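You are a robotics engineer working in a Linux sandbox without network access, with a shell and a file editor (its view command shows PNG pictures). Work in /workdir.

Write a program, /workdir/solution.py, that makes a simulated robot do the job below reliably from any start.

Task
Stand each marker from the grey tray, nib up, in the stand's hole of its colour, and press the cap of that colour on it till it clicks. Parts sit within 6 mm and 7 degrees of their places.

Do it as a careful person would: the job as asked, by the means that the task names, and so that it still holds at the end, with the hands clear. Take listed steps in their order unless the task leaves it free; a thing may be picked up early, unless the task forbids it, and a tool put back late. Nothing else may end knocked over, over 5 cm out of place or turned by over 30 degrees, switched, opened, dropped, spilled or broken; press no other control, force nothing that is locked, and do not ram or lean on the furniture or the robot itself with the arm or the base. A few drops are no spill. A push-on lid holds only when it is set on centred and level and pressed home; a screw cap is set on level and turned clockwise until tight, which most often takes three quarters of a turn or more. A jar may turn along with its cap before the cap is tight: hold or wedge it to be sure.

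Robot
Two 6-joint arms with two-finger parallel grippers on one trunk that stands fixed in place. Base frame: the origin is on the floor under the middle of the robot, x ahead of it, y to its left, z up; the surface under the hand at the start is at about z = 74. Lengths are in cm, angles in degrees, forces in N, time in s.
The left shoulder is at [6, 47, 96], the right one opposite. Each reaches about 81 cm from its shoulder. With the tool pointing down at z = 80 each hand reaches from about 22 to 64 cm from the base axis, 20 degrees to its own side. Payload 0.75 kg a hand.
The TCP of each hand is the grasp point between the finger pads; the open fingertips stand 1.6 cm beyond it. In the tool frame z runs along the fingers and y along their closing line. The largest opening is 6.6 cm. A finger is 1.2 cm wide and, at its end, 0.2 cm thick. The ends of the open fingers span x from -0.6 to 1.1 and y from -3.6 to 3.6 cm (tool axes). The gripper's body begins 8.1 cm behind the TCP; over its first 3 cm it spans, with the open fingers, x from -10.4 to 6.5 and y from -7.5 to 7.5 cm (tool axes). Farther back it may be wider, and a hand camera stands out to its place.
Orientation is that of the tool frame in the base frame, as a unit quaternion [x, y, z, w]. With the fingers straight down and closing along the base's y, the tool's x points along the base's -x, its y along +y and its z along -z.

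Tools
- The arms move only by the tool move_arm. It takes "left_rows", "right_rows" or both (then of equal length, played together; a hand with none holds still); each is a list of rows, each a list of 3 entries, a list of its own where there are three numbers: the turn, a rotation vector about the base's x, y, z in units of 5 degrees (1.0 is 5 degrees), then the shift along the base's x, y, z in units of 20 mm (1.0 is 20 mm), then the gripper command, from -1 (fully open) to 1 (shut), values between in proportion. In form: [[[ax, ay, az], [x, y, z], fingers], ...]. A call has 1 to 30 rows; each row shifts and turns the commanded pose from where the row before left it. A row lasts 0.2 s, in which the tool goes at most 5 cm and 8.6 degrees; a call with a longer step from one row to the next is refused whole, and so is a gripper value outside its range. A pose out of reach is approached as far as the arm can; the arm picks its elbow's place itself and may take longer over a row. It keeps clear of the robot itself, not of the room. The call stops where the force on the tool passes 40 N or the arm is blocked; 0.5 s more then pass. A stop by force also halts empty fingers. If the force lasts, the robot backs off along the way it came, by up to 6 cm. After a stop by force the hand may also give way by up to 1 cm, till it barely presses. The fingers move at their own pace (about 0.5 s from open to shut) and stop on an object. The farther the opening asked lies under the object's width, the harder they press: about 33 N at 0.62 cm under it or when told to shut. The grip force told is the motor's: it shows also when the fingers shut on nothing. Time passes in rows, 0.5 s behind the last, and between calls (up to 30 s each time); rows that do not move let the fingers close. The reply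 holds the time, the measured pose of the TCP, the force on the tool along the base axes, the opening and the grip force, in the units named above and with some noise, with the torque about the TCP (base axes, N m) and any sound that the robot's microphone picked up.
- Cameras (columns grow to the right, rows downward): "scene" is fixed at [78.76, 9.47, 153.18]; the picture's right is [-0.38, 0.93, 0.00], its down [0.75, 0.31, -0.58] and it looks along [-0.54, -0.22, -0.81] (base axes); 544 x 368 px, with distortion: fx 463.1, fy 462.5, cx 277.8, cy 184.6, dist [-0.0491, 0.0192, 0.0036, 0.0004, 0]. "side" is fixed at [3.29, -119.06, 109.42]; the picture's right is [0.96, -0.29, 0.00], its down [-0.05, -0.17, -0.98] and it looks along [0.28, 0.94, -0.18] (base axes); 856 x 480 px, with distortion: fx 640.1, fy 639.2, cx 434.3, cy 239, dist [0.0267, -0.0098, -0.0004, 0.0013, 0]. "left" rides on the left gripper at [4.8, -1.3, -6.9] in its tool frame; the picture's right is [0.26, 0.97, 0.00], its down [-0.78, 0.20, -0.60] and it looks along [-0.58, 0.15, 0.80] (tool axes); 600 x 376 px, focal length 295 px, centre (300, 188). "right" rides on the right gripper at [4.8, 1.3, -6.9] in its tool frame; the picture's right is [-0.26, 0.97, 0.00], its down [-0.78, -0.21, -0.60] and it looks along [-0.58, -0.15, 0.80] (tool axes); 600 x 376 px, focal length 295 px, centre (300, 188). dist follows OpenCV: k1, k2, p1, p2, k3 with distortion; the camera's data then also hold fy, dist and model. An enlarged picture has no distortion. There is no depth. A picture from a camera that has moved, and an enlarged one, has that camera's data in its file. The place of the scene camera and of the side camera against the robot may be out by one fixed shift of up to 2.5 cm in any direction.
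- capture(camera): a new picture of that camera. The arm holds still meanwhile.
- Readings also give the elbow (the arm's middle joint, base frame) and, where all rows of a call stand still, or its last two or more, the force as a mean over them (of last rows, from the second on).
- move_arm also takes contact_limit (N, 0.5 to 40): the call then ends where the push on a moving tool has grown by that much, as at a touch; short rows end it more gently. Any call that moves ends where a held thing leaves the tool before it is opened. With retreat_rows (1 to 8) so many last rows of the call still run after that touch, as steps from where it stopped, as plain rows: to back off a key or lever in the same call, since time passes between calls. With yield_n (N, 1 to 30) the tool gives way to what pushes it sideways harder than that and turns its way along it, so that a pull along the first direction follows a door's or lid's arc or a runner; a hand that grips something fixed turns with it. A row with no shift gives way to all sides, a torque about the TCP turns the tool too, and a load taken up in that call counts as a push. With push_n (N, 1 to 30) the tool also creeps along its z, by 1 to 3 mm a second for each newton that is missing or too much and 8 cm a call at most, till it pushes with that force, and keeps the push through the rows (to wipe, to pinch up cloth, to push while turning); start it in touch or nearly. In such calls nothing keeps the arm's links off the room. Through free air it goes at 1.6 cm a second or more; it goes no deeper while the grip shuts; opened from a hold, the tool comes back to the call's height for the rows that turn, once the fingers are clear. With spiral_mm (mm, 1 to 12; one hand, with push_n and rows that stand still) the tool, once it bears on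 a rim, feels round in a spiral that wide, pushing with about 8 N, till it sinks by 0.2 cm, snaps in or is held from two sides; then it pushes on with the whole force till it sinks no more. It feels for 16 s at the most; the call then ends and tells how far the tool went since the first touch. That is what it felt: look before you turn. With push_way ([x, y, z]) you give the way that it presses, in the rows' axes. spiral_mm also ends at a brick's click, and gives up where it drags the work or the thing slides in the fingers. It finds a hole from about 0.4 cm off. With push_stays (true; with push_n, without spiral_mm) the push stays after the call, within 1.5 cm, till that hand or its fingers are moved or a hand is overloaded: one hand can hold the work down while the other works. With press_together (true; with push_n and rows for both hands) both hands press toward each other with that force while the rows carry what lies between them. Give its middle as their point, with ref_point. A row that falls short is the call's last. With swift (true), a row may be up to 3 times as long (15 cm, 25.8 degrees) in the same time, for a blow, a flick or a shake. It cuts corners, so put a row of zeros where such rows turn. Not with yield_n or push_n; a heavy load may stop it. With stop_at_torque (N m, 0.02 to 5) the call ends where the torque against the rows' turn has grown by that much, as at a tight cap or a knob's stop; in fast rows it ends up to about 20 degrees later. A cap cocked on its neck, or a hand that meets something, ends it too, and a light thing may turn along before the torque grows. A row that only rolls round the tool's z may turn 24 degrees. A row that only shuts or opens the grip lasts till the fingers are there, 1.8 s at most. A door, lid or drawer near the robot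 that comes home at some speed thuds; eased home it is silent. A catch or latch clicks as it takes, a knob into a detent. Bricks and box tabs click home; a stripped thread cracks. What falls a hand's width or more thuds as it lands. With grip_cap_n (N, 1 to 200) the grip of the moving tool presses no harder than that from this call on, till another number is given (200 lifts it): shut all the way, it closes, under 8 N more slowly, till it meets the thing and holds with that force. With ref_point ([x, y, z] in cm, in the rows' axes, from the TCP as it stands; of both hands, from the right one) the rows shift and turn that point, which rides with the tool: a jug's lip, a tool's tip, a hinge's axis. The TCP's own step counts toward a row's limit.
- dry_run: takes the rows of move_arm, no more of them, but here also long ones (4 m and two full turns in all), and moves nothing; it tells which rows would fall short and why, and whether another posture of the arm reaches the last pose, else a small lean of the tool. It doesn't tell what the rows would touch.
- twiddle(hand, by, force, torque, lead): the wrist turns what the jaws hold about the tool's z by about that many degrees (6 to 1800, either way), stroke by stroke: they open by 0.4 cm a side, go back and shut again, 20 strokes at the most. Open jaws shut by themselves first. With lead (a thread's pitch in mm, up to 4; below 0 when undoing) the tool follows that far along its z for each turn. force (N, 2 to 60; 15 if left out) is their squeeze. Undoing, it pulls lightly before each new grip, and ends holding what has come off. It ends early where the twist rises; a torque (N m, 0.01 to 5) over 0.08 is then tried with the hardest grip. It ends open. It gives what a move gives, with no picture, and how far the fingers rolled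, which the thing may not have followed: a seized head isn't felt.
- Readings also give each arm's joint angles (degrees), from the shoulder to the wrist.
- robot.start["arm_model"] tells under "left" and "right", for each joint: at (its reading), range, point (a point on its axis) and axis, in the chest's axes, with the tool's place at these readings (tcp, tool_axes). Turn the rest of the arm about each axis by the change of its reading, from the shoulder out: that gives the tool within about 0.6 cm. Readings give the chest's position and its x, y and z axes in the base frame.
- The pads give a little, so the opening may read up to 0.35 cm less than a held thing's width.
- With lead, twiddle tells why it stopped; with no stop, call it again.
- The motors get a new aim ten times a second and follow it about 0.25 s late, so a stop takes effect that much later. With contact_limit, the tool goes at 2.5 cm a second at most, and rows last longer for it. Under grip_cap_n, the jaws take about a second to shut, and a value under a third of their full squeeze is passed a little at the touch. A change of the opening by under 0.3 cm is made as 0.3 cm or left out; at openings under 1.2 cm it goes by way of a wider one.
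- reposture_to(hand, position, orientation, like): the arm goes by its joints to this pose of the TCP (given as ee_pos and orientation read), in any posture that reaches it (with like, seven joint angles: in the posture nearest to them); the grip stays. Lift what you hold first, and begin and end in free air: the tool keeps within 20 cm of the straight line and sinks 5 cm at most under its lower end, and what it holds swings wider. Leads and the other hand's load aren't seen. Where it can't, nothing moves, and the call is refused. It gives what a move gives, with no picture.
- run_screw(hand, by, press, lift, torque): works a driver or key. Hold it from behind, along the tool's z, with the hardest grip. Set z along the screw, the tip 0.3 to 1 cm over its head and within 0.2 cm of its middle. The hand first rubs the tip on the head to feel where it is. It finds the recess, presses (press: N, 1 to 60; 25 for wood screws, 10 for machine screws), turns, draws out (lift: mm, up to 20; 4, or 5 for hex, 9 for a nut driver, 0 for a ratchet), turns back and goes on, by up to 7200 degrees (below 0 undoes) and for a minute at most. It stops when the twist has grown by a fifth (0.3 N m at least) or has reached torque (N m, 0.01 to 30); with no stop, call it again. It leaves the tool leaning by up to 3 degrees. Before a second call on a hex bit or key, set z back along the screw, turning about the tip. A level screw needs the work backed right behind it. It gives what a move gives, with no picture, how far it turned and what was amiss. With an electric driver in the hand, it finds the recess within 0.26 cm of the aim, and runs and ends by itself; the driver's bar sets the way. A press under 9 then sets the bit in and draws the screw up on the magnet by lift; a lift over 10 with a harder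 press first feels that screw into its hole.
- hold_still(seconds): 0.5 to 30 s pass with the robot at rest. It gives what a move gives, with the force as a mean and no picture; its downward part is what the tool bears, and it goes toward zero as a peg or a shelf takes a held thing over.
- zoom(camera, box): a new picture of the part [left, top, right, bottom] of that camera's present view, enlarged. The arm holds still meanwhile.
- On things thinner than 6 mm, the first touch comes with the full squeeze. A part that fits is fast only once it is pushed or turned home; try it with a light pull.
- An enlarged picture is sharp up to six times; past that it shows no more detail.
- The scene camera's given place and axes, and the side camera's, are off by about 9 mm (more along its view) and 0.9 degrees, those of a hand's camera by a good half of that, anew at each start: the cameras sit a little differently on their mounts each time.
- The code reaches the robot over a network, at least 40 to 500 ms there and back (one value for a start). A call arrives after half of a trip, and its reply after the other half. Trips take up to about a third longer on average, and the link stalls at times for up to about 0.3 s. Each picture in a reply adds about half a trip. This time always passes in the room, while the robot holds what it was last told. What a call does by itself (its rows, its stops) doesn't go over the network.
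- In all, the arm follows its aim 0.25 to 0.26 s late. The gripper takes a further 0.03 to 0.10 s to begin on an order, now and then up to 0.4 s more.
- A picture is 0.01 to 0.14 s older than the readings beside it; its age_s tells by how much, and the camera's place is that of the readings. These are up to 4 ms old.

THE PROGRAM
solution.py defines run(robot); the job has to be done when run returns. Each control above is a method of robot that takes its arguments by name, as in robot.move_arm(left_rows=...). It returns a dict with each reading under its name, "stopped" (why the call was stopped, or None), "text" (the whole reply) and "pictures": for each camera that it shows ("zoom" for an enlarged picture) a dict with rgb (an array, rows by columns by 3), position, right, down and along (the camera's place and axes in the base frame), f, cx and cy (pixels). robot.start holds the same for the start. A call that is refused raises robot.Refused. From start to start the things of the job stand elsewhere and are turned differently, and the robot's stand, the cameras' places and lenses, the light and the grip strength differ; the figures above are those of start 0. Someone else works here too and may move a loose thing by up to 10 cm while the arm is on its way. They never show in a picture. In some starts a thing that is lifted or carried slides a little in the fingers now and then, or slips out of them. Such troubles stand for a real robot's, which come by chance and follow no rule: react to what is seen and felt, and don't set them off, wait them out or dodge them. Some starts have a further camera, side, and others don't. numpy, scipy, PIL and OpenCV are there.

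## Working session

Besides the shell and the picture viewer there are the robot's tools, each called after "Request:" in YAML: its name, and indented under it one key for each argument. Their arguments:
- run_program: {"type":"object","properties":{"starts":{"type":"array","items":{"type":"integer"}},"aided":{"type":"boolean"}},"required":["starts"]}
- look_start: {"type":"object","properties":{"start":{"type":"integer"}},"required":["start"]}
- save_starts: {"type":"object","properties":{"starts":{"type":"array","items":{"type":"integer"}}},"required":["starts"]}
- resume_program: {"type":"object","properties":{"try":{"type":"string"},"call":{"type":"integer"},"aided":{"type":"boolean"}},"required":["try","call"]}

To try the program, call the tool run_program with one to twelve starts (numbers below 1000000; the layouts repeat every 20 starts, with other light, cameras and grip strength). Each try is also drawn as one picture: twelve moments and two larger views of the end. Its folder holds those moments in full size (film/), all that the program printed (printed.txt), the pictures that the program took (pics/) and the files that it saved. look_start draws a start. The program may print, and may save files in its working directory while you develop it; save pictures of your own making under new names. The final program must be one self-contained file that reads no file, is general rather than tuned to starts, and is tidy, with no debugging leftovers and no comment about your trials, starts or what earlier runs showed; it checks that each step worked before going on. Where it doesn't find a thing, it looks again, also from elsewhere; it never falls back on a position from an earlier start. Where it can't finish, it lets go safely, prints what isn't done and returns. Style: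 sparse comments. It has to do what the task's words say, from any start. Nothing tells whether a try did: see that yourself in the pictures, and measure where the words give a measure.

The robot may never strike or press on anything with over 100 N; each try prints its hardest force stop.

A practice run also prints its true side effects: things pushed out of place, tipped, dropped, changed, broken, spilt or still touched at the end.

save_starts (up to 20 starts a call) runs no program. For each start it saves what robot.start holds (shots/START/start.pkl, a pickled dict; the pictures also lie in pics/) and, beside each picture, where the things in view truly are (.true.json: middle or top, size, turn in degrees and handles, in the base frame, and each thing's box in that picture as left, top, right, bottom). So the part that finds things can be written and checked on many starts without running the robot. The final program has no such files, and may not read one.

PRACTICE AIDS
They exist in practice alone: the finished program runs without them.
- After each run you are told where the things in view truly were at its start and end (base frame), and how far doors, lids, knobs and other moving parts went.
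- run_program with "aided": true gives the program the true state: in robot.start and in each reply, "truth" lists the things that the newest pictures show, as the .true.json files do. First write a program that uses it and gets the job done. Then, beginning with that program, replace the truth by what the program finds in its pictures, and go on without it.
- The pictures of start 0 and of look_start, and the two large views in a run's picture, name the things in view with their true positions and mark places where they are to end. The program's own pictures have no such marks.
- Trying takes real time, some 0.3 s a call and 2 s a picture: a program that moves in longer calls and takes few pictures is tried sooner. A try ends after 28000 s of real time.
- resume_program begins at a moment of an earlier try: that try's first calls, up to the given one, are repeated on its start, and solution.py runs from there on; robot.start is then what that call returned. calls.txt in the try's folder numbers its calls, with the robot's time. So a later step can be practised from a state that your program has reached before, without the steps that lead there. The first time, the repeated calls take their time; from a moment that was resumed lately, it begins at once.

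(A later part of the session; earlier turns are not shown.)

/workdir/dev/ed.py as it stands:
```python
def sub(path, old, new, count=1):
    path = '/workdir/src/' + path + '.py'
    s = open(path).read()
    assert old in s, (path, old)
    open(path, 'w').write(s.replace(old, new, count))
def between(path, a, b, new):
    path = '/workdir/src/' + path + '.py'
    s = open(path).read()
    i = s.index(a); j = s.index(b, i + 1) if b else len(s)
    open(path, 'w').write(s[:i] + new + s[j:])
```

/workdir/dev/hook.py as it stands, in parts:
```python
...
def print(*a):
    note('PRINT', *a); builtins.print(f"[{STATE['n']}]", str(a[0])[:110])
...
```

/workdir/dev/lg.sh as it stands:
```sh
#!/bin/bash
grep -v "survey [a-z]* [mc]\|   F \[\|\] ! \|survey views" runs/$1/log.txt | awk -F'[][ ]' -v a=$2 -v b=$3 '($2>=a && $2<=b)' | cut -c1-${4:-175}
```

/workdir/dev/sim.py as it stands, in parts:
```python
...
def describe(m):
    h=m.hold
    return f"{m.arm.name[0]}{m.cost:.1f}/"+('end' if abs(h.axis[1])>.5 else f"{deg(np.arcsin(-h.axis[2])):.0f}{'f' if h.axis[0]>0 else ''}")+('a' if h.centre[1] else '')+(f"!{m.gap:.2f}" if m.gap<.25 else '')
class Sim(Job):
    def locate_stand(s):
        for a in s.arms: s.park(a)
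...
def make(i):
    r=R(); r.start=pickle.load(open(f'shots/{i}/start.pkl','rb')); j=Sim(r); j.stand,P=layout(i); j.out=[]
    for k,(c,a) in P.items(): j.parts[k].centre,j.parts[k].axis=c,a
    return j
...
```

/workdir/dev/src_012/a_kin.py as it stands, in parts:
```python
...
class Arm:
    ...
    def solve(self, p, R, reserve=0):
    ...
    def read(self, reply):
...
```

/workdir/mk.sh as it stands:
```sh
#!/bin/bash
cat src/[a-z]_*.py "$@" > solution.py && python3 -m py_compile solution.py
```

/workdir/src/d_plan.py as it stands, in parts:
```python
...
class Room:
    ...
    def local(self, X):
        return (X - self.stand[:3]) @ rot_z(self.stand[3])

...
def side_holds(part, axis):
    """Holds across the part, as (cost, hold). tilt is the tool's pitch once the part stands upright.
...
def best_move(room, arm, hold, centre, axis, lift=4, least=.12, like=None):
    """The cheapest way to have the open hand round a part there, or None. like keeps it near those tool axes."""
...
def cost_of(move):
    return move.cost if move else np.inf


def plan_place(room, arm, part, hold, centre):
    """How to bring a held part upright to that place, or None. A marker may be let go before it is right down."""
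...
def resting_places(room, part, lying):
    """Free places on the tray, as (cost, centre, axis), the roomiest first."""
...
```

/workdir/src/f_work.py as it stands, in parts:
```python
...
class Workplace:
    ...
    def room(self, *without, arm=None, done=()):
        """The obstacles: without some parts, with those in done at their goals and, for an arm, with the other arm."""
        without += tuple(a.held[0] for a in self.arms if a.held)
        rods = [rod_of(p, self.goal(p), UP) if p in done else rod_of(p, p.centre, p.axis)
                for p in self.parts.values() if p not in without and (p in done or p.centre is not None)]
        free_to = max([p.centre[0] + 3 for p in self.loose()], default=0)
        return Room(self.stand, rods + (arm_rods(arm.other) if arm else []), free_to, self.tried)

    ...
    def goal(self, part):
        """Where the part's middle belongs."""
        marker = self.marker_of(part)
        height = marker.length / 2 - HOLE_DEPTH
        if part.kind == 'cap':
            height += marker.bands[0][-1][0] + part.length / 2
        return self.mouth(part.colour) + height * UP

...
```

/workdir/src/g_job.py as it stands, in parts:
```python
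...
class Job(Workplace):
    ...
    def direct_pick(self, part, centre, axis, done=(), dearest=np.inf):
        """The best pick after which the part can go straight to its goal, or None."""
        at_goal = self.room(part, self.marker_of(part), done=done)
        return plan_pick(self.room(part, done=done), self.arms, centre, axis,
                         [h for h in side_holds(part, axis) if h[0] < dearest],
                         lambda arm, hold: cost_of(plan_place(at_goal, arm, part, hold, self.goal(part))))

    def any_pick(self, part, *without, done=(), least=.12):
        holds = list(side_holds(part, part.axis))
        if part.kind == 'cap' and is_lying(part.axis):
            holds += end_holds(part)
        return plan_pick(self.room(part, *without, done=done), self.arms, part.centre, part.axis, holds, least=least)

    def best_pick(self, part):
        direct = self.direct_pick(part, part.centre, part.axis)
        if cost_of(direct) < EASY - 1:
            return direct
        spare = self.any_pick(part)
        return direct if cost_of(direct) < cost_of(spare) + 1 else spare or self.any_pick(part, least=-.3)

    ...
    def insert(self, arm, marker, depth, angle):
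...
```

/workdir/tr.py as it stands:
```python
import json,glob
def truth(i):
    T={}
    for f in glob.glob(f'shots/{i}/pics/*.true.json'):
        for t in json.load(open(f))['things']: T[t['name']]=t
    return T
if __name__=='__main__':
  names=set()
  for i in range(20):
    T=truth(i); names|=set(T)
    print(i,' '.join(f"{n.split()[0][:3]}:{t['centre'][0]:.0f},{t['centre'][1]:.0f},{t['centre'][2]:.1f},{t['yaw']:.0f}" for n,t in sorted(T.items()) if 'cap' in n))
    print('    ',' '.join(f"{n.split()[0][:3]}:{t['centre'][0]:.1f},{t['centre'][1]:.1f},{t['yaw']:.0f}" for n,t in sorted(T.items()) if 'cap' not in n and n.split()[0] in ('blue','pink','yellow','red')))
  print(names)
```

```bash
cd /workdir && cat > /tmp/s3.py <<'EOF'
import sys; sys.argv=['x']
exec(open('dev/sim.py').read().split("if __name__")[0])
for i,c in ((3,'red'),(10,'blue')):
    j=make(i); j.locate_stand(); p=j.parts['marker',c]
    d=j.direct_pick(p,p.centre,p.axis); a=j.any_pick(p); b=j.best_pick(p)
    print(i, describe(d), describe(a), describe(b), j.room().local(p.centre))
    at_goal = j.room(p)
    for cost,h in sorted(side_holds(p,p.axis),key=lambda h:h[0]):
        for arm in j.arms:
            m=best_move(j.room(p),arm,h,p.centre,p.axis)
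            if m:
                pl=plan_place(at_goal,arm,p,h,j.goal(p))
                if h.spins==[0]: print('  ',f'{cost:.1f}',describe(m),f'gap {m.gap:.2f}', deg(arm.solve(m.p,m.R)).round(), pl and f'{pl.cost:.1f}')
    print(len(resting_places(j.room(p),p,True)))
EOF
timeout 550 python3 /tmp/s3.py; dev/lg.sh 010_start3 60 140 | grep -v "bring\|settle" | head -30
```

```text
3 l2.7/20f l0.8/0 l0.8/0 [-8.1 27.5  0.8]
   0.7 l0.1/0 gap 0.55 [-32.  44.  81.   0.  55. -20.] None
   0.7 l0.7/20f gap 0.55 [-30.  57.  56.  -6.  85. 164.] 1.3
   1.0 l0.1/-10 gap 0.55 [-33.  39.  91.   6.  40. -25.] None
   1.0 l0.6/10f gap 0.55 [-31.  49.  71.  -3.  69. 163.] None
   1.4 l0.4/0f gap 0.55 [-32.  43.  83.   0.  54. 160.] None
   1.4 l0.1/0 gap 0.55 [-32.  44.  81.   0.  55. -20.] None
   1.4 l0.7/20f gap 0.55 [-30.  57.  56.  -6.  85. 164.] 1.3
   1.7 l0.1/-10f gap 0.55 [-34.  38.  93.   6.  39. 154.] None
   1.8 l0.1/-10 gap 0.55 [-33.  39.  91.   6.  40. -25.] None
   1.8 l0.6/10f gap 0.55 [-31.  49.  71.  -3.  69. 163.] None
   2.1 l0.4/0f gap 0.55 [-32.  43.  83.   0.  54. 160.] None
   2.5 l0.1/-10f gap 0.55 [-34.  38.  93.   6.  39. 154.] None
8
10 r2.2/30f r0.7/0 r0.7/0 [ -8.1 -27.5   0.9]
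   0.7 r0.0/0 gap 0.65 [27. 40. 88.  0. 51. 15.] 1.5
   0.7 r1.1/20f gap 0.65 [  25.   52.   67.    4.   81. -169.] 0.7
   1.0 r0.0/-10 gap 0.65 [28. 36. 98. -5. 36. 19.] None
   1.0 r1.1/30f gap 0.65 [  24.   61.   51.    6.   97. -169.] 0.0
   1.0 r1.0/10f gap 0.65 [  26.   45.   79.    3.   65. -168.] None
   1.4 r0.7/0f gap 0.65 [  27.   39.   91.    0.   50. -165.] None
   1.4 r0.0/0 gap 0.65 [27. 40. 88.  0. 51. 15.] 1.5
   1.4 r1.1/20f gap 0.65 [  25.   52.   67.    4.   81. -169.] 0.7
   1.7 r0.4/-10f gap 0.65 [  28.   35.  100.   -5.   35. -160.] None
   1.8 r0.0/-10 gap 0.65 [28. 36. 98. -5. 36. 19.] None
   1.8 r1.1/30f gap 0.65 [  24.   61.   51.    6.   97. -169.] 0.0
   1.8 r1.0/10f gap 0.65 [  26.   45.   79.    3.   65. -168.] None
   2.1 r0.7/0f gap 0.65 [  27.   39.   91.    0.   50. -165.] None
   2.5 r0.4/-10f gap 0.65 [  28.   35.  100.   -5.   35. -160.] None
12
[67 210s] near red marker q 0.60 c [47.88 20.35 75.38] yaw -13 tilt 89.9 | err [ 0.58 -0.65  0.18] tyaw -102.0 ttilt 90 
[67 210s] > take red marker left cost 0.7 gap 0.54 open 2.68 c [-0.29  0.    1.29] tilt 20 flip q [-30.  59.  52.  -6.  88. 164.]
[79 232s] < take 1.5
[85 248s] held red marker q 0.61 c [ 51.43 -11.36  87.79] yaw -93 tilt 1.1 | err [ 0.13 -0.76  0.19] tyaw -126.0 ttilt 1 slid [ 0.03 -0.02 -0.02] [ 0.2  -0.52  0.54]
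[90 258s] > let_go 1.5 [ 50.58 -10.35  85.19] [-58.  59.  60. 108.  23.  61.]
[94 263s] standing red marker q 0.64 c [ 51.42 -11.14  82.65] yaw -6 tilt 0.6 | err [ 0.12 -0.74  0.25] tyaw -124.0 ttilt 0 off [-0.14  0.01  0.07]
[98 279s] near red cap q 0.95 c [33.11 -2.26 75.02] yaw -116 tilt 90.2 | err [ 0.31 -0.66  0.22] tyaw 157.0 ttilt 91 
[98 279s] > take red cap right cost 1.0 gap 0.27 open 2.18 c [-0.45  0.    1.35] tilt 20 flip q [ 58.  38.  97.   5.  25. -10.]
[102 288s] < take 1.44
[108 306s] held red cap q 0.84 c [ 51.46 -11.07  91.54] yaw 127 tilt 1.1 | err [ 0.36 -0.77  0.24] tyaw -144.0 ttilt 1 slid [ 0.14 -0.01  0.06] [-0.11  1.16 -0.29]
[108 306s] standing red marker q 0.71 c [ 51.52 -11.11  82.6 ] yaw -10 tilt 1.1 | err [ 0.22 -0.71  0.2 ] tyaw -124.0 ttilt 0 off [-0.05  0.05  0.02]
[121 329s] move_arm right  {'heard': 'snap'} F [0.3 0.5 7.5] w 1.44
[122 331s] > let_go 1.44 [ 50.48 -11.46  88.49] [  49.   31.  107. -123.   38.  -36.]
[126 335s] standing red cap q 0.75 c [ 51.48 -11.12  87.67] yaw -131 tilt 0.3 | err [ 0.28 -0.72  0.27] tyaw -145.0 ttilt 0 off [-0.08  0.04  0.09]
[131 354s] near blue marker q 0.90 c [ 35.87 -33.43  75.36] yaw -12 tilt 90.2 | err [ 0.07 -0.63  0.16] tyaw -102.0 ttilt 90 
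[131 354s] > take blue marker right cost 0.1 gap 0.52 open 2.68 c [1.09 0.   1.29] tilt 20 q [ 17.  32. 109.  12.  57.  22.]
[137 366s] < take 1.5
```

```bash
cd /workdir && cat > /tmp/e2.py <<'EOF'
import sys; sys.path.insert(0, '/workdir/dev')
from ed import *
between('g_job', '    def best_pick', '    # -------- picking', '''    def best_pick(self, part):
        """A direct pick, unless it is much easier to move the part elsewhere first."""
        detour = 1 if part.kind == 'cap' else 2.5
        direct = self.direct_pick(part, part.centre, part.axis)
        if cost_of(direct) < detour + 1:
            return direct
        spare = self.any_pick(part)
        return direct if cost_of(direct) < cost_of(spare) + detour else spare or self.any_pick(part, least=-.3)

''')
EOF
python3 /tmp/e2.py && ./mk.sh dev/hook.py && (timeout 500 python3 dev/sim.py 3 2 & timeout 500 python3 dev/sim.py 10 7; wait); rm -f runs/00[2-9]*/*.pkl runs/010*/v*.pkl; du -sh runs
```

```text
3 [49.5 -7.6] 20s (noview red marker) red r0.2/10 blu l0.1/20 gre l0.4/20 bla r1.2/20a!0.21 pur r0.1/10 pin l0.1/20 ora l0.1/20 yelM l1.3/10 yel l0.1/20
10 [49.5  2.6] 34s red r0.9/20a!0.24 (noview blue marker) blu r0.4/20 gre l1.0/20 bla r0.1/20 pur l1.9/20a!0.14 pin l0.5/10 ora l0.1/20 yel r0.9/20a!0.24
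2 [54.6 -6.5] 49s red r0.4/20 blu r0.3/end ->(0,-26,-150) blu r0.4/20 gre r0.8/end ->(0,-26,180) gre r0.4/20 bla r0.2/10f pur r1.2/0!0.21 pin r0.8/end ->(0,-17,150) pin r0.2/20 ora l1.0/end!0.23 ->(-11,5,180) ora r0.3/20 yel r0.7/20a
7 [49.6  8.5] 71s bla r0.8/10a ->(-11,-10,180) red r0.3/end ->(2,-26,90) red r0.7/10 blu l0.3/20a gre l0.4/0 bla l0.5/20 pur r1.0/end ->(0,-19,180) pur r0.1/20 pin l1.0/-10 ora l1.3/0a!0.20 yel r0.5/end ->(0,-24,150) yel r0.1/20 ->(-11,-5,180) yel l0.1/20
3.6G	runs
```

Request:
run_program:
  starts: [40,41,42,43,44,45,46,47,48,49,50,51]
  aided: true

```text
start 40: the program ran to its end; ended at 1447 s after 639 calls; force stops 0; side effects: none; picture: runs/013_start40/film.png
truly, at the start (base frame, cm): yellow sketch marker middle [42.2, 7.5, 75.1], turned -90.0 degrees; pink sketch marker middle [42.2, -20.5, 75.1], turned -90.0 degrees; purple sketch marker middle [42.2, 16.5, 75.1], turned -90.0 degrees; orange sketch marker middle [42.2, -29.5, 75.1], turned -90.0 degrees; black whiteboard marker middle [41.5, 12.0, 75.2], turned -90.0 degrees; blue whiteboard marker middle [41.5, -34.0, 75.2], turned -90.0 degrees; red whiteboard marker middle [41.5, 21.0, 75.2], turned -90.0 degrees; green whiteboard marker middle [41.5, -25.0, 75.2], turned -90.0 degrees; black cap middle [51.3, -25.6, 75.2], turned -107.0 degrees; blue cap middle [32.0, -10.7, 74.8], turned 111.0 degrees; red cap middle [40.5, -10.5, 75.2], turned 140.0 degrees; green cap middle [51.2, 6.9, 75.2], turned 95.0 degrees; yellow cap middle [32.6, -7.3, 74.7], turned 83.0 degrees; pink cap middle [39.8, -39.3, 74.7], turned -6.0 degrees; purple cap middle [36.6, -7.3, 75.1], turned 140.0 degrees; orange cap middle [42.8, -6.1, 75.1], turned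 124.0 degrees
truly, at the end (base frame, cm): yellow sketch marker middle [47.2, 0.6, 81.5], turned -102.0 degrees; pink sketch marker middle [47.3, -4.1, 81.5], turned -76.0 degrees; purple sketch marker middle [47.3, -8.8, 81.5], turned -121.0 degrees; orange sketch marker middle [47.3, -13.7, 81.5], turned -85.0 degrees; black whiteboard marker middle [52.0, 0.7, 82.4], turned -116.0 degrees; blue whiteboard marker middle [52.0, -4.1, 82.4], turned -76.0 degrees; red whiteboard marker middle [51.9, -8.9, 82.4], turned -126.0 degrees; green whiteboard marker middle [51.9, -13.7, 82.4], turned -75.0 degrees; black cap middle [52.0, 0.7, 87.4], turned -165.0 degrees; blue cap middle [52.0, -4.1, 87.4], turned -165.0 degrees; red cap middle [51.9, -8.9, 87.4], turned -163.0 degrees; green cap middle [51.9, -13.7, 87.4], turned -164.0 degrees; yellow cap middle [47.3, 0.6, 87.4], turned -166.0 degrees; pink cap middle [47.4, -4.1, 87.4], turned -164.0 degrees; purple cap middle [47.4, -8.8, 87.4], turned -164.0 degrees; orange cap middle [47.3, -13.7, 87.4], turned -165.0 degrees
[639] All markers stand in their holes with their caps on.

start 41: the program ran to its end; ended at 1500 s after 612 calls; force stops 0; side effects: none; picture: runs/013_start41/film.png
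truly, at the start (base frame, cm): yellow sketch marker middle [47.2, 12.5, 75.1], turned -90.0 degrees; pink sketch marker middle [47.2, -15.5, 75.1], turned -90.0 degrees; purple sketch marker middle [47.2, 21.5, 75.1], turned -90.0 degrees; orange sketch marker middle [47.2, -24.5, 75.1], turned -90.0 degrees; black whiteboard marker middle [46.5, 17.0, 75.2], turned -90.0 degrees; blue whiteboard marker middle [46.5, -29.0, 75.2], turned -90.0 degrees; red whiteboard marker middle [46.5, 26.0, 75.2], turned -90.0 degrees; green whiteboard marker middle [46.5, -20.0, 75.2], turned -90.0 degrees; black cap middle [35.3, -30.5, 74.8], turned 41.0 degrees; blue cap middle [37.4, -15.3, 74.8], turned -144.0 degrees; red cap middle [46.7, -5.1, 75.2], turned 42.0 degrees; green cap middle [40.7, 9.0, 75.2], turned 178.0 degrees; yellow cap middle [55.8, -24.6, 75.1], turned 176.0 degrees; pink cap middle [42.4, -0.5, 75.1], turned 166.0 degrees; purple cap middle [36.8, -2.8, 74.7], turned 126.0 degrees; orange cap middle [46.9, 4.3, 75.1], turned -113.0 degrees
truly, at the end (base frame, cm): yellow sketch marker middle [52.3, 5.5, 81.5], turned -104.0 degrees; pink sketch marker middle [52.2, 0.7, 81.5], turned -67.0 degrees; purple sketch marker middle [52.3, -4.1, 81.5], turned -120.0 degrees; orange sketch marker middle [52.2, -9.0, 81.5], turned -77.0 degrees; black whiteboard marker middle [56.9, 5.4, 82.4], turned -104.0 degrees; blue whiteboard marker middle [56.9, 0.7, 82.4], turned -71.0 degrees; red whiteboard marker middle [57.0, -4.2, 82.4], turned -117.0 degrees; green whiteboard marker middle [56.9, -8.9, 82.4], turned -73.0 degrees; black cap middle [56.9, 5.4, 87.4], turned -151.0 degrees; blue cap middle [56.9, 0.7, 87.4], turned -162.0 degrees; red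 cap middle [57.0, -4.2, 87.4], turned -111.0 degrees; green cap middle [56.9, -8.9, 87.4], turned 157.0 degrees; yellow cap middle [52.4, 5.5, 87.4], turned -143.0 degrees; pink cap middle [52.3, 0.7, 87.4], turned 167.0 degrees; purple cap middle [52.3, -4.1, 87.4], turned -163.0 degrees; orange cap middle [52.2, -9.0, 87.4], turned 119.0 degrees
[612] All markers stand in their holes with their caps on.

start 42: the program ran to its end; ended at 1535 s after 691 calls; force stops 0; side effects: none; picture: runs/013_start42/film.png
truly, at the start (base frame, cm): yellow sketch marker middle [47.2, 7.5, 75.1], turned -90.0 degrees; pink sketch marker middle [47.2, -20.5, 75.1], turned -90.0 degrees; purple sketch marker middle [47.2, 16.5, 75.1], turned -90.0 degrees; orange sketch marker middle [47.2, -29.5, 75.1], turned -90.0 degrees; black whiteboard marker middle [46.5, 12.0, 75.2], turned -90.0 degrees; blue whiteboard marker middle [46.5, -34.0, 75.2], turned -90.0 degrees; red whiteboard marker middle [46.5, 21.0, 75.2], turned -90.0 degrees; green whiteboard marker middle [46.5, -25.0, 75.2], turned -90.0 degrees; black cap middle [36.8, -14.0, 74.8], turned -129.0 degrees; blue cap middle [42.5, -10.0, 75.2], turned 40.0 degrees; red cap middle [41.3, -17.5, 75.2], turned 91.0 degrees; green cap middle [37.4, -30.9, 74.8], turned -99.0 degrees; yellow cap middle [45.6, -15.5, 75.1], turned 160.0 degrees; pink cap middle [46.1, -5.8, 75.1], turned 50.0 degrees; purple cap middle [55.8, -21.5, 75.1], turned -17.0 degrees; orange cap middle [37.6, 2.9, 74.7], turned -101.0 degrees
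truly, at the end (base frame, cm): yellow sketch marker middle [52.1, 0.5, 81.5], turned -159.0 degrees; pink sketch marker middle [52.1, -4.5, 81.5], turned -85.0 degrees; purple sketch marker middle [52.2, -9.1, 81.5], turned -127.0 degrees; orange sketch marker middle [52.3, -14.0, 81.5], turned -84.0 degrees; black whiteboard marker middle [56.7, 0.5, 82.4], turned -145.0 degrees; blue whiteboard marker middle [56.7, -4.4, 82.4], turned -73.0 degrees; red whiteboard marker middle [56.8, -9.2, 82.4], turned -129.0 degrees; green whiteboard marker middle [56.8, -14.0, 82.4], turned -75.0 degrees; black cap middle [56.7, 0.5, 87.4], turned -152.0 degrees; blue cap middle [56.7, -4.4, 87.4], turned -162.0 degrees; red cap middle [56.8, -9.2, 87.4], turned -172.0 degrees; green cap middle [56.8, -14.0, 87.4], turned -118.0 degrees; yellow cap middle [52.1, 0.5, 87.4], turned -88.0 degrees; pink cap middle [52.1, -4.5, 87.4], turned -165.0 degrees; purple cap middle [52.2, -9.1, 87.4], turned 178.0 degrees; orange cap middle [52.3, -14.0, 87.4], turned -54.0 degrees
[547] the orange cap is not where it was
[691] All markers stand in their holes with their caps on.

start 43: the program ran to its end; ended at 1275 s after 582 calls; force stops 0; side effects: none; picture: runs/013_start43/film.png
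truly, at the start (base frame, cm): yellow sketch marker middle [45.2, 7.7, 75.1], turned -102.0 degrees; pink sketch marker middle [39.4, -19.7, 75.1], turned -102.0 degrees; purple sketch marker middle [47.0, 16.5, 75.1], turned -102.0 degrees; orange sketch marker middle [37.5, -28.5, 75.1], turned -102.0 degrees; black whiteboard marker middle [45.4, 12.2, 75.2], turned -102.0 degrees; blue whiteboard marker middle [35.9, -32.8, 75.2], turned -102.0 degrees; red whiteboard marker middle [47.3, 21.0, 75.2], turned -102.0 degrees; green whiteboard marker middle [37.7, -24.0, 75.2], turned -102.0 degrees; black cap middle [35.0, -7.8, 75.2], turned -75.0 degrees; blue cap middle [38.4, 5.3, 75.2], turned -170.0 degrees; red cap middle [32.8, -1.6, 74.8], turned 157.0 degrees; green cap middle [34.3, 21.3, 74.8], turned -173.0 degrees; yellow cap middle [31.8, 5.4, 74.7], turned 42.0 degrees; pink cap middle [38.8, -1.6, 75.1], turned 89.0 degrees; purple cap middle [45.8, -24.8, 75.1], turned -30.0 degrees; orange cap middle [32.6, 12.5, 74.7], turned -71.0 degrees
truly, at the end (base frame, cm): yellow sketch marker middle [48.7, -0.1, 81.5], turned -117.0 degrees; pink sketch marker middle [47.7, -4.7, 81.5], turned -87.0 degrees; purple sketch marker middle [46.7, -9.4, 81.5], turned -124.0 degrees; orange sketch marker middle [45.7, -14.0, 81.5], turned -83.0 degrees; black whiteboard marker middle [53.3, -1.0, 82.4], turned -157.0 degrees; blue whiteboard marker middle [52.3, -5.7, 82.4], turned -86.0 degrees; red whiteboard marker middle [51.2, -10.4, 82.4], turned -123.0 degrees; green whiteboard marker middle [50.2, -15.1, 82.4], turned -85.0 degrees; black cap middle [53.3, -1.0, 87.4], turned -155.0 degrees; blue cap middle [52.3, -5.7, 87.4], turned 153.0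 degrees; red cap middle [51.2, -10.4, 87.4], turned -142.0 degrees; green cap middle [50.2, -15.1, 87.4], turned 151.0 degrees; yellow cap middle [48.7, -0.1, 87.4], turned 168.0 degrees; pink cap middle [47.7, -4.7, 87.4], turned 166.0 degrees; purple cap middle [46.8, -9.4, 87.4], turned -164.0 degrees; orange cap middle [45.7, -14.0, 87.4], turned 142.0 degrees
[191] the green marker is not where it was
[582] All markers stand in their holes with their caps on.

start 44: the program ran to its end; ended at 1522 s after 714 calls; force stops 0; side effects: none; picture: runs/013_start44/film.png
truly, at the start (base frame, cm): yellow sketch marker middle [47.2, 12.5, 75.1], turned -90.0 degrees; pink sketch marker middle [47.2, -15.5, 75.1], turned -90.0 degrees; purple sketch marker middle [47.2, 21.5, 75.1], turned -90.0 degrees; orange sketch marker middle [47.2, -24.5, 75.1], turned -90.0 degrees; black whiteboard marker middle [46.5, 17.0, 75.2], turned -90.0 degrees; blue whiteboard marker middle [46.5, -29.0, 75.2], turned -90.0 degrees; red whiteboard marker middle [46.5, 26.0, 75.2], turned -90.0 degrees; green whiteboard marker middle [46.5, -20.0, 75.2], turned -90.0 degrees; black cap middle [36.8, 25.8, 74.8], turned -110.0 degrees; blue cap middle [44.7, 31.3, 74.8], turned 162.0 degrees; red cap middle [37.2, -21.5, 74.8], turned 77.0 degrees; green cap middle [42.9, 9.5, 75.2], turned 68.0 degrees; yellow cap middle [47.0, -7.9, 75.1], turned 104.0 degrees; pink cap middle [36.5, 1.2, 74.7], turned 8.0 degrees; purple cap middle [54.9, 16.7, 75.1], turned -63.0 degrees; orange cap middle [42.4, -12.1, 75.1], turned 39.0 degrees
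truly, at the end (base frame, cm): yellow sketch marker middle [52.2, 5.7, 81.5], turned -109.0 degrees; pink sketch marker middle [52.4, 1.0, 81.5], turned -69.0 degrees; purple sketch marker middle [52.3, -3.8, 81.5], turned -118.0 degrees; orange sketch marker middle [52.2, -8.6, 81.5], turned -79.0 degrees; black whiteboard marker middle [56.9, 5.7, 82.4], turned -106.0 degrees; blue whiteboard marker middle [56.9, 0.9, 82.4], turned -77.0 degrees; red whiteboard marker middle [57.0, -3.9, 82.4], turned -117.0 degrees; green whiteboard marker middle [56.9, -8.7, 82.4], turned -77.0 degrees; black cap middle [56.9, 5.7, 87.4], turned 168.0 degrees; blue cap middle [56.9, 0.8, 87.4], turned 144.0 degrees; red cap middle [57.0, -3.9, 87.4], turned -169.0 degrees; green cap middle [56.9, -8.7, 87.4], turned 156.0 degrees; yellow cap middle [52.3, 5.7, 87.4], turned -152.0 degrees; pink cap middle [52.4, 1.0, 87.4], turned 113.0 degrees; purple cap middle [52.3, -3.8, 87.4], turned 120.0 degrees; orange cap middle [52.3, -8.6, 87.4], turned -163.0 degrees
[412] the purple cap does not click
[714] All markers stand in their holes with their caps on.

start 45: the program ran to its end; ended at 1489 s after 643 calls; force stops 0; side effects: none; picture: runs/013_start45/film.png
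truly, at the start (base frame, cm): yellow sketch marker middle [37.2, 7.5, 75.1], turned -90.0 degrees; pink sketch marker middle [37.2, -20.5, 75.1], turned -90.0 degrees; purple sketch marker middle [37.2, 16.5, 75.1], turned -90.0 degrees; orange sketch marker middle [37.2, -29.5, 75.1], turned -90.0 degrees; black whiteboard marker middle [36.5, 12.0, 75.2], turned -90.0 degrees; blue whiteboard marker middle [36.5, -34.0, 75.2], turned -90.0 degrees; red whiteboard marker middle [36.5, 21.0, 75.2], turned -90.0 degrees; green whiteboard marker middle [36.5, -25.0, 75.2], turned -90.0 degrees; black cap middle [34.3, -16.8, 75.2], turned -175.0 degrees; blue cap middle [27.3, 3.1, 74.8], turned -178.0 degrees; red cap middle [26.9, -36.4, 74.8], turned -58.0 degrees; green cap middle [27.5, -9.3, 74.8], turned 88.0 degrees; yellow cap middle [46.0, -18.3, 75.1], turned 7.0 degrees; pink cap middle [27.3, 6.3, 74.7], turned 88.0 degrees; purple cap middle [29.1, 26.2, 74.7], turned -179.0 degrees; orange cap middle [46.3, -23.4, 75.1], turned 38.0 degrees
truly, at the end (base frame, cm): yellow sketch marker middle [42.3, 0.6, 81.5], turned -98.0 degrees; pink sketch marker middle [42.4, -4.1, 81.5], turned -74.0 degrees; purple sketch marker middle [42.3, -8.8, 81.5], turned -116.0 degrees; orange sketch marker middle [42.3, -13.6, 81.5], turned -91.0 degrees; black whiteboard marker middle [47.0, 0.8, 82.4], turned -103.0 degrees; blue whiteboard marker middle [47.0, -4.2, 82.4], turned -75.0 degrees; red whiteboard marker middle [46.9, -8.8, 82.4], turned -126.0 degrees; green whiteboard marker middle [46.9, -13.7, 82.4], turned -87.0 degrees; black cap middle [47.0, 0.8, 87.4], turned -164.0 degrees; blue cap middle [47.0, -4.2, 87.4], turned -171.0 degrees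; red cap middle [46.9, -8.8, 87.4], turned 176.0 degrees; green cap middle [46.9, -13.7, 87.4], turned -163.0 degrees; yellow cap middle [42.4, 0.6, 87.4], turned -170.0 degrees; pink cap middle [42.4, -4.1, 87.4], turned -139.0 degrees; purple cap middle [42.3, -8.8, 87.4], turned 165.0 degrees; orange cap middle [42.3, -13.6, 87.4], turned 166.0 degrees
[643] All markers stand in their holes with their caps on.

start 46: the program ran to its end; ended at 1668 s after 655 calls; force stops 0; side effects: none; picture: runs/013_start46/film.png
truly, at the start (base frame, cm): yellow sketch marker middle [47.2, 7.5, 75.1], turned -90.0 degrees; pink sketch marker middle [47.2, -20.5, 75.1], turned -90.0 degrees; purple sketch marker middle [47.2, 16.5, 75.1], turned -90.0 degrees; orange sketch marker middle [47.2, -29.5, 75.1], turned -90.0 degrees; black whiteboard marker middle [46.5, 12.0, 75.2], turned -90.0 degrees; blue whiteboard marker middle [46.5, -34.0, 75.2], turned -90.0 degrees; red whiteboard marker middle [46.5, 21.0, 75.2], turned -90.0 degrees; green whiteboard marker middle [46.5, -25.0, 75.2], turned -90.0 degrees; black cap middle [46.5, 3.6, 75.2], turned -130.0 degrees; blue cap middle [56.1, 6.6, 75.2], turned -159.0 degrees; red cap middle [36.9, -2.6, 74.8], turned 70.0 degrees; green cap middle [36.0, 17.2, 74.8], turned 20.0 degrees; yellow cap middle [42.1, -12.9, 75.1], turned 132.0 degrees; pink cap middle [37.7, -10.8, 74.7], turned -95.0 degrees; purple cap middle [42.7, 4.6, 75.1], turned 77.0 degrees; orange cap middle [56.1, -18.7, 75.1], turned 125.0 degrees
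truly, at the end (base frame, cm): yellow sketch marker middle [52.3, 0.9, 81.5], turned -113.0 degrees; pink sketch marker middle [52.2, -4.1, 81.5], turned -75.0 degrees; purple sketch marker middle [52.3, -8.7, 81.5], turned -123.0 degrees; orange sketch marker middle [52.2, -13.6, 81.5], turned -86.0 degrees; black whiteboard marker middle [57.0, 0.9, 82.4], turned -116.0 degrees; blue whiteboard marker middle [56.9, -4.0, 82.4], turned -75.0 degrees; red whiteboard marker middle [57.0, -8.8, 82.4], turned -125.0 degrees; green whiteboard marker middle [56.9, -13.6, 82.4], turned -75.0 degrees; black cap middle [57.0, 0.9, 87.4], turned -166.0 degrees; blue cap middle [56.9, -4.0, 87.4], turned 157.0 degrees; red cap middle [57.0, -8.8, 87.4], turned -170.0 degrees; green cap middle [56.9, -13.6, 87.4], turned 171.0 degrees; yellow cap middle [52.3, 0.9, 87.4], turned -127.0 degrees; pink cap middle [52.3, -4.1, 87.4], turned -162.0 degrees; purple cap middle [52.3, -8.8, 87.4], turned 157.0 degrees; orange cap middle [52.3, -13.6, 87.4], turned -166.0 degrees
[655] All markers stand in their holes with their caps on.

start 47: the program ran to its end; ended at 1681 s after 716 calls; force stops 0; side effects: none; picture: runs/013_start47/film.png
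truly, at the start (base frame, cm): yellow sketch marker middle [42.2, 22.5, 75.1], turned -90.0 degrees; pink sketch marker middle [42.2, -5.5, 75.1], turned -90.0 degrees; purple sketch marker middle [42.2, 31.5, 75.1], turned -90.0 degrees; orange sketch marker middle [42.2, -14.5, 75.1], turned -90.0 degrees; black whiteboard marker middle [41.5, 27.0, 75.2], turned -90.0 degrees; blue whiteboard marker middle [41.5, -19.0, 75.2], turned -90.0 degrees; red whiteboard marker middle [41.5, 36.0, 75.2], turned -90.0 degrees; green whiteboard marker middle [41.5, -10.0, 75.2], turned -90.0 degrees; black cap middle [31.9, -15.8, 74.8], turned 72.0 degrees; blue cap middle [39.9, 17.1, 75.2], turned -154.0 degrees; red cap middle [32.2, -19.9, 74.8], turned 81.0 degrees; green cap middle [49.8, 26.2, 75.2], turned -86.0 degrees; yellow cap middle [32.6, -10.1, 74.7], turned 83.0 degrees; pink cap middle [38.7, 3.0, 75.1], turned 85.0 degrees; purple cap middle [40.9, 9.8, 75.1], turned 155.0 degrees; orange cap middle [49.9, 37.8, 75.1], turned -27.0 degrees
truly, at the end (base frame, cm): yellow sketch marker middle [47.3, 15.4, 81.5], turned -90.0 degrees; pink sketch marker middle [47.4, 10.5, 81.5], turned -68.0 degrees; purple sketch marker middle [47.2, 5.6, 81.5], turned -106.0 degrees; orange sketch marker middle [47.4, 0.8, 81.5], turned -75.0 degrees; black whiteboard marker middle [52.0, 15.2, 82.4], turned -96.0 degrees; blue whiteboard marker middle [51.9, 10.5, 82.4], turned -68.0 degrees; red whiteboard marker middle [52.0, 5.6, 82.4], turned -105.0 degrees; green whiteboard marker middle [52.0, 0.8, 82.4], turned -26.0 degrees; black cap middle [52.0, 15.2, 87.4], turned 147.0 degrees; blue cap middle [51.9, 10.5, 87.4], turned 165.0 degrees; red cap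 middle [52.0, 5.6, 87.4], turned -147.0 degrees; green cap middle [52.0, 0.8, 87.4], turned 167.0 degrees; yellow cap middle [47.4, 15.4, 87.4], turned -153.0 degrees; pink cap middle [47.4, 10.5, 87.4], turned -177.0 degrees; purple cap middle [47.3, 5.6, 87.4], turned 6.0 degrees; orange cap middle [47.4, 0.8, 87.4], turned -165.0 degrees
[380] the purple cap is not where it was
[568] a pose is out of reach
[716] All markers stand in their holes with their caps on.

start 48: the program ran to its end; ended at 1608 s after 632 calls; force stops 0; side effects: none; picture: runs/013_start48/film.png
truly, at the start (base frame, cm): yellow sketch marker middle [42.2, 7.5, 75.1], turned -90.0 degrees; pink sketch marker middle [42.2, -20.5, 75.1], turned -90.0 degrees; purple sketch marker middle [42.2, 16.5, 75.1], turned -90.0 degrees; orange sketch marker middle [42.2, -29.5, 75.1], turned -90.0 degrees; black whiteboard marker middle [41.5, 12.0, 75.2], turned -90.0 degrees; blue whiteboard marker middle [41.5, -34.0, 75.2], turned -90.0 degrees; red whiteboard marker middle [41.5, 21.0, 75.2], turned -90.0 degrees; green whiteboard marker middle [41.5, -25.0, 75.2], turned -90.0 degrees; black cap middle [36.4, -7.7, 75.2], turned -5.0 degrees; blue cap middle [51.2, 9.6, 75.2], turned 15.0 degrees; red cap middle [37.0, 4.1, 75.2], turned 26.0 degrees; green cap middle [40.2, -7.5, 75.2], turned -12.0 degrees; yellow cap middle [32.1, -7.0, 74.7], turned 93.0 degrees; pink cap middle [51.4, -21.9, 75.1], turned -163.0 degrees; purple cap middle [32.0, -15.2, 74.7], turned 115.0 degrees; orange cap middle [32.3, 15.7, 74.7], turned -106.0 degrees
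truly, at the end (base frame, cm): yellow sketch marker middle [47.5, 0.3, 81.5], turned -90.0 degrees; pink sketch marker middle [47.5, -4.5, 81.5], turned -76.0 degrees; purple sketch marker middle [47.5, -9.4, 81.5], turned -100.0 degrees; orange sketch marker middle [47.8, -14.1, 81.5], turned -83.0 degrees; black whiteboard marker middle [52.1, 0.2, 82.4], turned -113.0 degrees; blue whiteboard marker middle [52.2, -4.5, 82.4], turned -72.0 degrees; red whiteboard marker middle [52.3, -9.2, 82.4], turned -123.0 degrees; green whiteboard marker middle [52.3, -14.1, 82.4], turned -83.0 degrees; black cap middle [52.1, 0.2, 87.4], turned -140.0 degrees; blue cap middle [52.2, -4.5, 87.4], turned 170.0 degrees; red cap middle [52.3, -9.2, 87.4], turned 117.0 degrees; green cap middle [52.3, -14.1, 87.4], turned -174.0 degrees; yellow cap middle [47.6, 0.3, 87.4], turned -169.0 degrees; pink cap middle [47.5, -4.5, 87.4], turned -142.0 degrees; purple cap middle [47.6, -9.4, 87.4], turned -172.0 degrees; orange cap middle [47.8, -14.1, 87.4], turned 155.0 degrees
[306] the fingers missed the black cap
[632] All markers stand in their holes with their caps on.

start 49: the program ran to its end; ended at 1263 s after 560 calls; force stops 0; side effects: none; picture: runs/013_start49/film.png
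truly, at the start (base frame, cm): yellow sketch marker middle [37.2, 12.5, 75.1], turned -90.0 degrees; pink sketch marker middle [37.2, -15.5, 75.1], turned -90.0 degrees; purple sketch marker middle [37.2, 21.5, 75.1], turned -90.0 degrees; orange sketch marker middle [37.2, -24.5, 75.1], turned -90.0 degrees; black whiteboard marker middle [36.5, 17.0, 75.2], turned -90.0 degrees; blue whiteboard marker middle [36.5, -29.0, 75.2], turned -90.0 degrees; red whiteboard marker middle [36.5, 26.0, 75.2], turned -90.0 degrees; green whiteboard marker middle [36.5, -20.0, 75.2], turned -90.0 degrees; black cap middle [36.0, -4.0, 76.1], turned 90.0 degrees; blue cap middle [27.5, 1.3, 74.8], turned 88.0 degrees; red cap middle [31.1, -10.7, 75.2], turned 19.0 degrees; green cap middle [35.0, 4.1, 75.2], turned 95.0 degrees; yellow cap middle [46.1, 13.4, 75.1], turned -134.0 degrees; pink cap middle [45.9, 16.7, 75.1], turned -111.0 degrees; purple cap middle [37.2, -12.1, 75.1], turned 54.0 degrees; orange cap middle [30.3, 7.5, 75.1], turned -120.0 degrees
truly, at the end (base frame, cm): yellow sketch marker middle [41.9, 5.7, 81.5], turned -105.0 degrees; pink sketch marker middle [42.1, 0.9, 81.5], turned -72.0 degrees; purple sketch marker middle [42.0, -3.9, 81.5], turned -103.0 degrees; orange sketch marker middle [42.0, -8.7, 81.5], turned -71.0 degrees; black whiteboard marker middle [46.6, 5.8, 82.4], turned -107.0 degrees; blue whiteboard marker middle [46.7, 0.9, 82.4], turned -71.0 degrees; red whiteboard marker middle [46.7, -3.8, 82.4], turned -115.0 degrees; green whiteboard marker middle [46.8, -8.6, 82.4], turned -74.0 degrees; black cap middle [46.6, 5.8, 87.4], turned 105.0 degrees; blue cap middle [46.7, 0.9, 87.4], turned 166.0 degrees; red cap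 middle [46.7, -3.8, 87.4], turned -174.0 degrees; green cap middle [46.8, -8.6, 87.4], turned 159.0 degrees; yellow cap middle [42.0, 5.7, 87.4], turned 149.0 degrees; pink cap middle [42.1, 0.9, 87.4], turned 168.0 degrees; purple cap middle [42.0, -3.9, 87.4], turned -163.0 degrees; orange cap middle [42.0, -8.7, 87.4], turned -174.0 degrees
[560] All markers stand in their holes with their caps on.

start 50: the program ran to its end; ended at 1611 s after 681 calls; force stops 0; side effects: none; picture: runs/013_start50/film.png
truly, at the start (base frame, cm): yellow sketch marker middle [39.4, 14.7, 75.2], turned -78.0 degrees; pink sketch marker middle [45.2, -12.7, 75.2], turned -78.0 degrees; purple sketch marker middle [37.5, 23.5, 75.2], turned -78.0 degrees; orange sketch marker middle [47.0, -21.5, 75.2], turned -78.0 degrees; black whiteboard marker middle [37.7, 19.0, 75.3], turned -78.0 degrees; blue whiteboard marker middle [47.3, -26.0, 75.3], turned -78.0 degrees; red whiteboard marker middle [35.8, 27.8, 75.2], turned -78.0 degrees; green whiteboard marker middle [45.4, -17.2, 75.3], turned -78.0 degrees; black cap middle [32.9, -20.0, 74.8], turned 71.0 degrees; blue cap middle [39.2, -0.6, 75.2], turned -63.0 degrees; red cap middle [36.3, -6.6, 75.2], turned -98.0 degrees; green cap middle [51.5, 35.3, 74.8], turned 173.0 degrees; yellow cap middle [40.7, -26.8, 75.2], turned 122.0 degrees; pink cap middle [35.7, 8.9, 75.1], turned -56.0 degrees; purple cap middle [33.0, 10.8, 75.1], turned -126.0 degrees; orange cap middle [39.9, 35.6, 74.7], turned 53.0 degrees
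truly, at the end (base frame, cm): yellow sketch marker middle [45.6, 9.1, 81.6], turned -99.0 degrees; pink sketch marker middle [46.7, 4.5, 81.6], turned -53.0 degrees; purple sketch marker middle [47.8, -0.2, 81.6], turned -102.0 degrees; orange sketch marker middle [49.1, -4.8, 81.7], turned -69.0 degrees; black whiteboard marker middle [50.3, 10.2, 82.5], turned -108.0 degrees; blue whiteboard marker middle [51.4, 5.6, 82.5], turned -61.0 degrees; red whiteboard marker middle [52.4, 1.0, 82.6], turned -99.0 degrees; green whiteboard marker middle [53.5, -3.8, 82.6], turned -27.0 degrees; black cap middle [50.2, 10.2, 87.6], turned -156.0 degrees; blue cap middle [51.4, 5.6, 87.6], turned 75.0 degrees; red cap middle [52.3, 1.0, 87.6], turned -141.0 degrees; green cap middle [53.5, -3.8, 87.6], turned 161.0 degrees; yellow cap middle [45.6, 9.1, 87.5], turned -115.0 degrees; pink cap middle [46.7, 4.5, 87.5], turned -174.0 degrees; purple cap middle [47.8, -0.2, 87.5], turned 51.0 degrees; orange cap middle [49.1, -4.8, 87.5], turned 164.0 degrees
[166] the blue cap is not where it was
[193] the blue cap is not seen in its place
[681] All markers stand in their holes with their caps on.

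start 51: the program ran to its end; ended at 1398 s after 618 calls; force stops 0; side effects: none; picture: runs/013_start51/film.png
truly, at the start (base frame, cm): yellow sketch marker middle [42.2, 7.5, 75.1], turned -90.0 degrees; pink sketch marker middle [42.2, -20.5, 75.1], turned -90.0 degrees; purple sketch marker middle [42.2, 16.5, 75.1], turned -90.0 degrees; orange sketch marker middle [42.2, -29.5, 75.1], turned -90.0 degrees; black whiteboard marker middle [41.5, 12.0, 75.2], turned -90.0 degrees; blue whiteboard marker middle [41.5, -34.0, 75.2], turned -90.0 degrees; red whiteboard marker middle [41.5, 21.0, 75.2], turned -90.0 degrees; green whiteboard marker middle [41.5, -25.0, 75.2], turned -90.0 degrees; black cap middle [41.5, -15.3, 75.2], turned -132.0 degrees; blue cap middle [32.3, -27.3, 74.8], turned -175.0 degrees; red cap middle [37.4, -2.4, 75.2], turned 158.0 degrees; green cap middle [32.3, -4.8, 74.8], turned -81.0 degrees; yellow cap middle [31.7, 1.2, 74.7], turned 52.0 degrees; pink cap middle [32.5, -20.5, 74.7], turned -82.0 degrees; purple cap middle [31.3, -14.1, 74.7], turned 77.0 degrees; orange cap middle [50.8, 18.3, 75.1], turned 75.0 degrees
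truly, at the end (base frame, cm): yellow sketch marker middle [47.3, 0.5, 81.5], turned -116.0 degrees; pink sketch marker middle [47.3, -4.2, 81.5], turned -73.0 degrees; purple sketch marker middle [47.3, -9.0, 81.5], turned -127.0 degrees; orange sketch marker middle [47.3, -13.8, 81.5], turned -86.0 degrees; black whiteboard marker middle [52.1, 0.5, 82.4], turned -115.0 degrees; blue whiteboard marker middle [52.0, -4.3, 82.4], turned -73.0 degrees; red whiteboard marker middle [52.1, -9.0, 82.4], turned -127.0 degrees; green whiteboard marker middle [52.0, -13.8, 82.4], turned -85.0 degrees; black cap middle [52.1, 0.5, 87.4], turned -164.0 degrees; blue cap middle [52.0, -4.3, 87.4], turned -144.0 degrees; red cap middle [52.1, -9.0, 87.4], turned -178.0 degrees; green cap middle [52.0, -13.8, 87.4], turned -163.0 degrees; yellow cap middle [47.3, 0.5, 87.4], turned 169.0 degrees; pink cap middle [47.3, -4.2, 87.4], turned -165.0 degrees; purple cap middle [47.3, -9.1, 87.4], turned -166.0 degrees; orange cap middle [47.4, -13.8, 87.4], turned 155.0 degrees
[618] All markers stand in their holes with their caps on.
```

```bash
cd /workdir && dev/lg.sh 013_start44 355 470 190 | head -70
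```

```text
[358 779s] < take 3.03
[359 781s] > put_down purple cap
[367 800s] < put_down 
[370 807s] near purple cap q 0.66 c [55.47 17.74 75.2 ] yaw 89 tilt 90.0 | err [0.77 0.24 0.1 ] tyaw 178.0 ttilt 91 cert 0.35 m 0.05
[370 807s] > take purple cap left cost 0.3 gap 0.48 open 2.56 c [0.4 0.  1.1] tilt 20 q [ -24.   53.   65.  -22.   56. -101.]
[375 815s] < take 1.33
[380 832s] stand [-0.02 -0.01  0.   -0.  ]
[382 832s] held purple cap q 0.41 c [53.66 -3.94 91.58] yaw -88 tilt 0.6 | err [1.26 0.16 0.18] tyaw 127.0 ttilt 1 slid [-0.16  0.02  0.16] [ 0.03  0.32 -0.07]
[382 832s] standing purple marker q 0.74 c [53.32 -3.71 81.64] yaw 107 tilt 0.3 | err [1.02 0.09 0.14] tyaw -118.0 ttilt 0 off [-0.05  0.04 -0.02]
[385 837s] < bring [53.31 -3.68 88.54] high 0.01
[387 837s] held purple cap q 0.39 c [53.37 -3.71 90.1 ] yaw -172 tilt 0.3 | err [1.37 0.09 0.2 ] tyaw 127.0 ttilt 1 slid [-0.02 -0.    0.06] [ 0.05  0.29 -0.15]
[387 837s] standing purple marker q 0.72 c [53.35 -3.71 81.65] yaw 50 tilt 0.1 | err [1.05 0.09 0.15] tyaw -118.0 ttilt 0 off [-0.02  0.05 -0.01]
[388 839s] < bring [53.36 -3.7  88.55] high 0.01
[389 841s] < bring [53.36 -3.7  86.97] high 0.61
[390 844s] < bring [53.36 -3.7  85.97] high 1.61
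[391 846s] < bring [53.36 -3.7  89.15] high -1.07
[393 849s] stand [ 0.06 -0.01  0.    0.  ]
[395 849s] held purple cap q 0.38 c [53.29 -3.46 89.65] yaw -19 tilt 0.8 | err [1.39 0.14 0.25] tyaw 127.0 ttilt 2 slid [-0.01  0.01  0.01] [-0.05 -0.03  0.14]
[395 849s] standing purple marker q 0.72 c [53.35 -3.69 81.65] yaw 149 tilt 0.3 | err [1.05 0.11 0.15] tyaw -118.0 ttilt 0 off [-0.08  0.07 -0.01]
[400 857s] settle 4 [0.08 0.03 0.01] 0.41
[400 857s] < bring [53.32 -3.67 88.55] high 0.01
[401 859s] < bring [53.33 -3.67 86.97] high 0.61
[402 862s] < bring [53.33 -3.68 85.97] high 1.59
[403 864s] < bring [53.32 -3.67 89.15] high -1.50
[405 867s] stand [-0.04 -0.    0.   -0.  ]
[407 867s] held purple cap q 0.45 c [53.03 -3.44 89.22] yaw -45 tilt 1.1 | err [1.33 0.16 0.22] tyaw 127.0 ttilt 1 slid [ 0.02 -0.01 -0.06] [-0.07  0.    0.2 ]
[407 867s] standing purple marker q 0.61 c [53.17 -3.63 81.67] yaw 143 tilt 0.7 | err [0.97 0.17 0.17] tyaw -118.0 ttilt 2 off [-0.22  0.13  0.01]
[410 872s] < bring [53.11 -3.59 88.57] high 0.03
[411 874s] < bring [53.12 -3.6  86.99] high 1.15
[412 876s] < bring [53.1  -3.58 89.17] high -0.92
[412 876s] PRINT the purple cap does not click
[413 877s] > put_down purple cap
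[422 902s] < put_down 
[422 902s] > survey 
[451 961s] near purple cap q 0.81 c [55.62 22.56 75.29] yaw 61 tilt 89.9 | err [0.82 0.16 0.19] tyaw 149.0 ttilt 91 cert 0.02 m 0.26
[451 961s] > look_aside purple cap
[453 965s] near purple cap q 0.80 c [55.7  22.48 75.12] yaw 62 tilt 88.7 | err [0.9  0.08 0.02] tyaw 149.0 ttilt 91 cert 0.19 m 0.18
[453 965s] < look_aside True
[456 973s] near purple cap q 0.76 c [55.55 22.63 75.28] yaw 60 tilt 89.9 | err [0.75 0.23 0.18] tyaw 149.0 ttilt 91 cert 0.38 m 0.18
[456 973s] > take purple cap left cost 0.6 gap 0.56 open 2.56 c [0.4 0.  1.1] tilt 20 q [-19.  58.  55. -20.  72. -71.]
[460 980s] < take 1.33
[464 995s] stand [-0.01  0.01  0.    0.  ]
[466 995s] held purple cap q 0.48 c [53.43 -3.68 91.53] yaw -102 tilt 0.7 | err [1.13 0.22 0.13] tyaw 120.0 ttilt 2 slid [-0.36  0.   -0.02] [-0.08 -0.29  0.22]
[466 995s] standing purple marker q 0.75 c [53.34 -3.72 81.65] yaw 89 tilt 0.3 | err [0.94 0.18 0.15] tyaw -118.0 ttilt 0 off [-0.04  0.04 -0.01]
```

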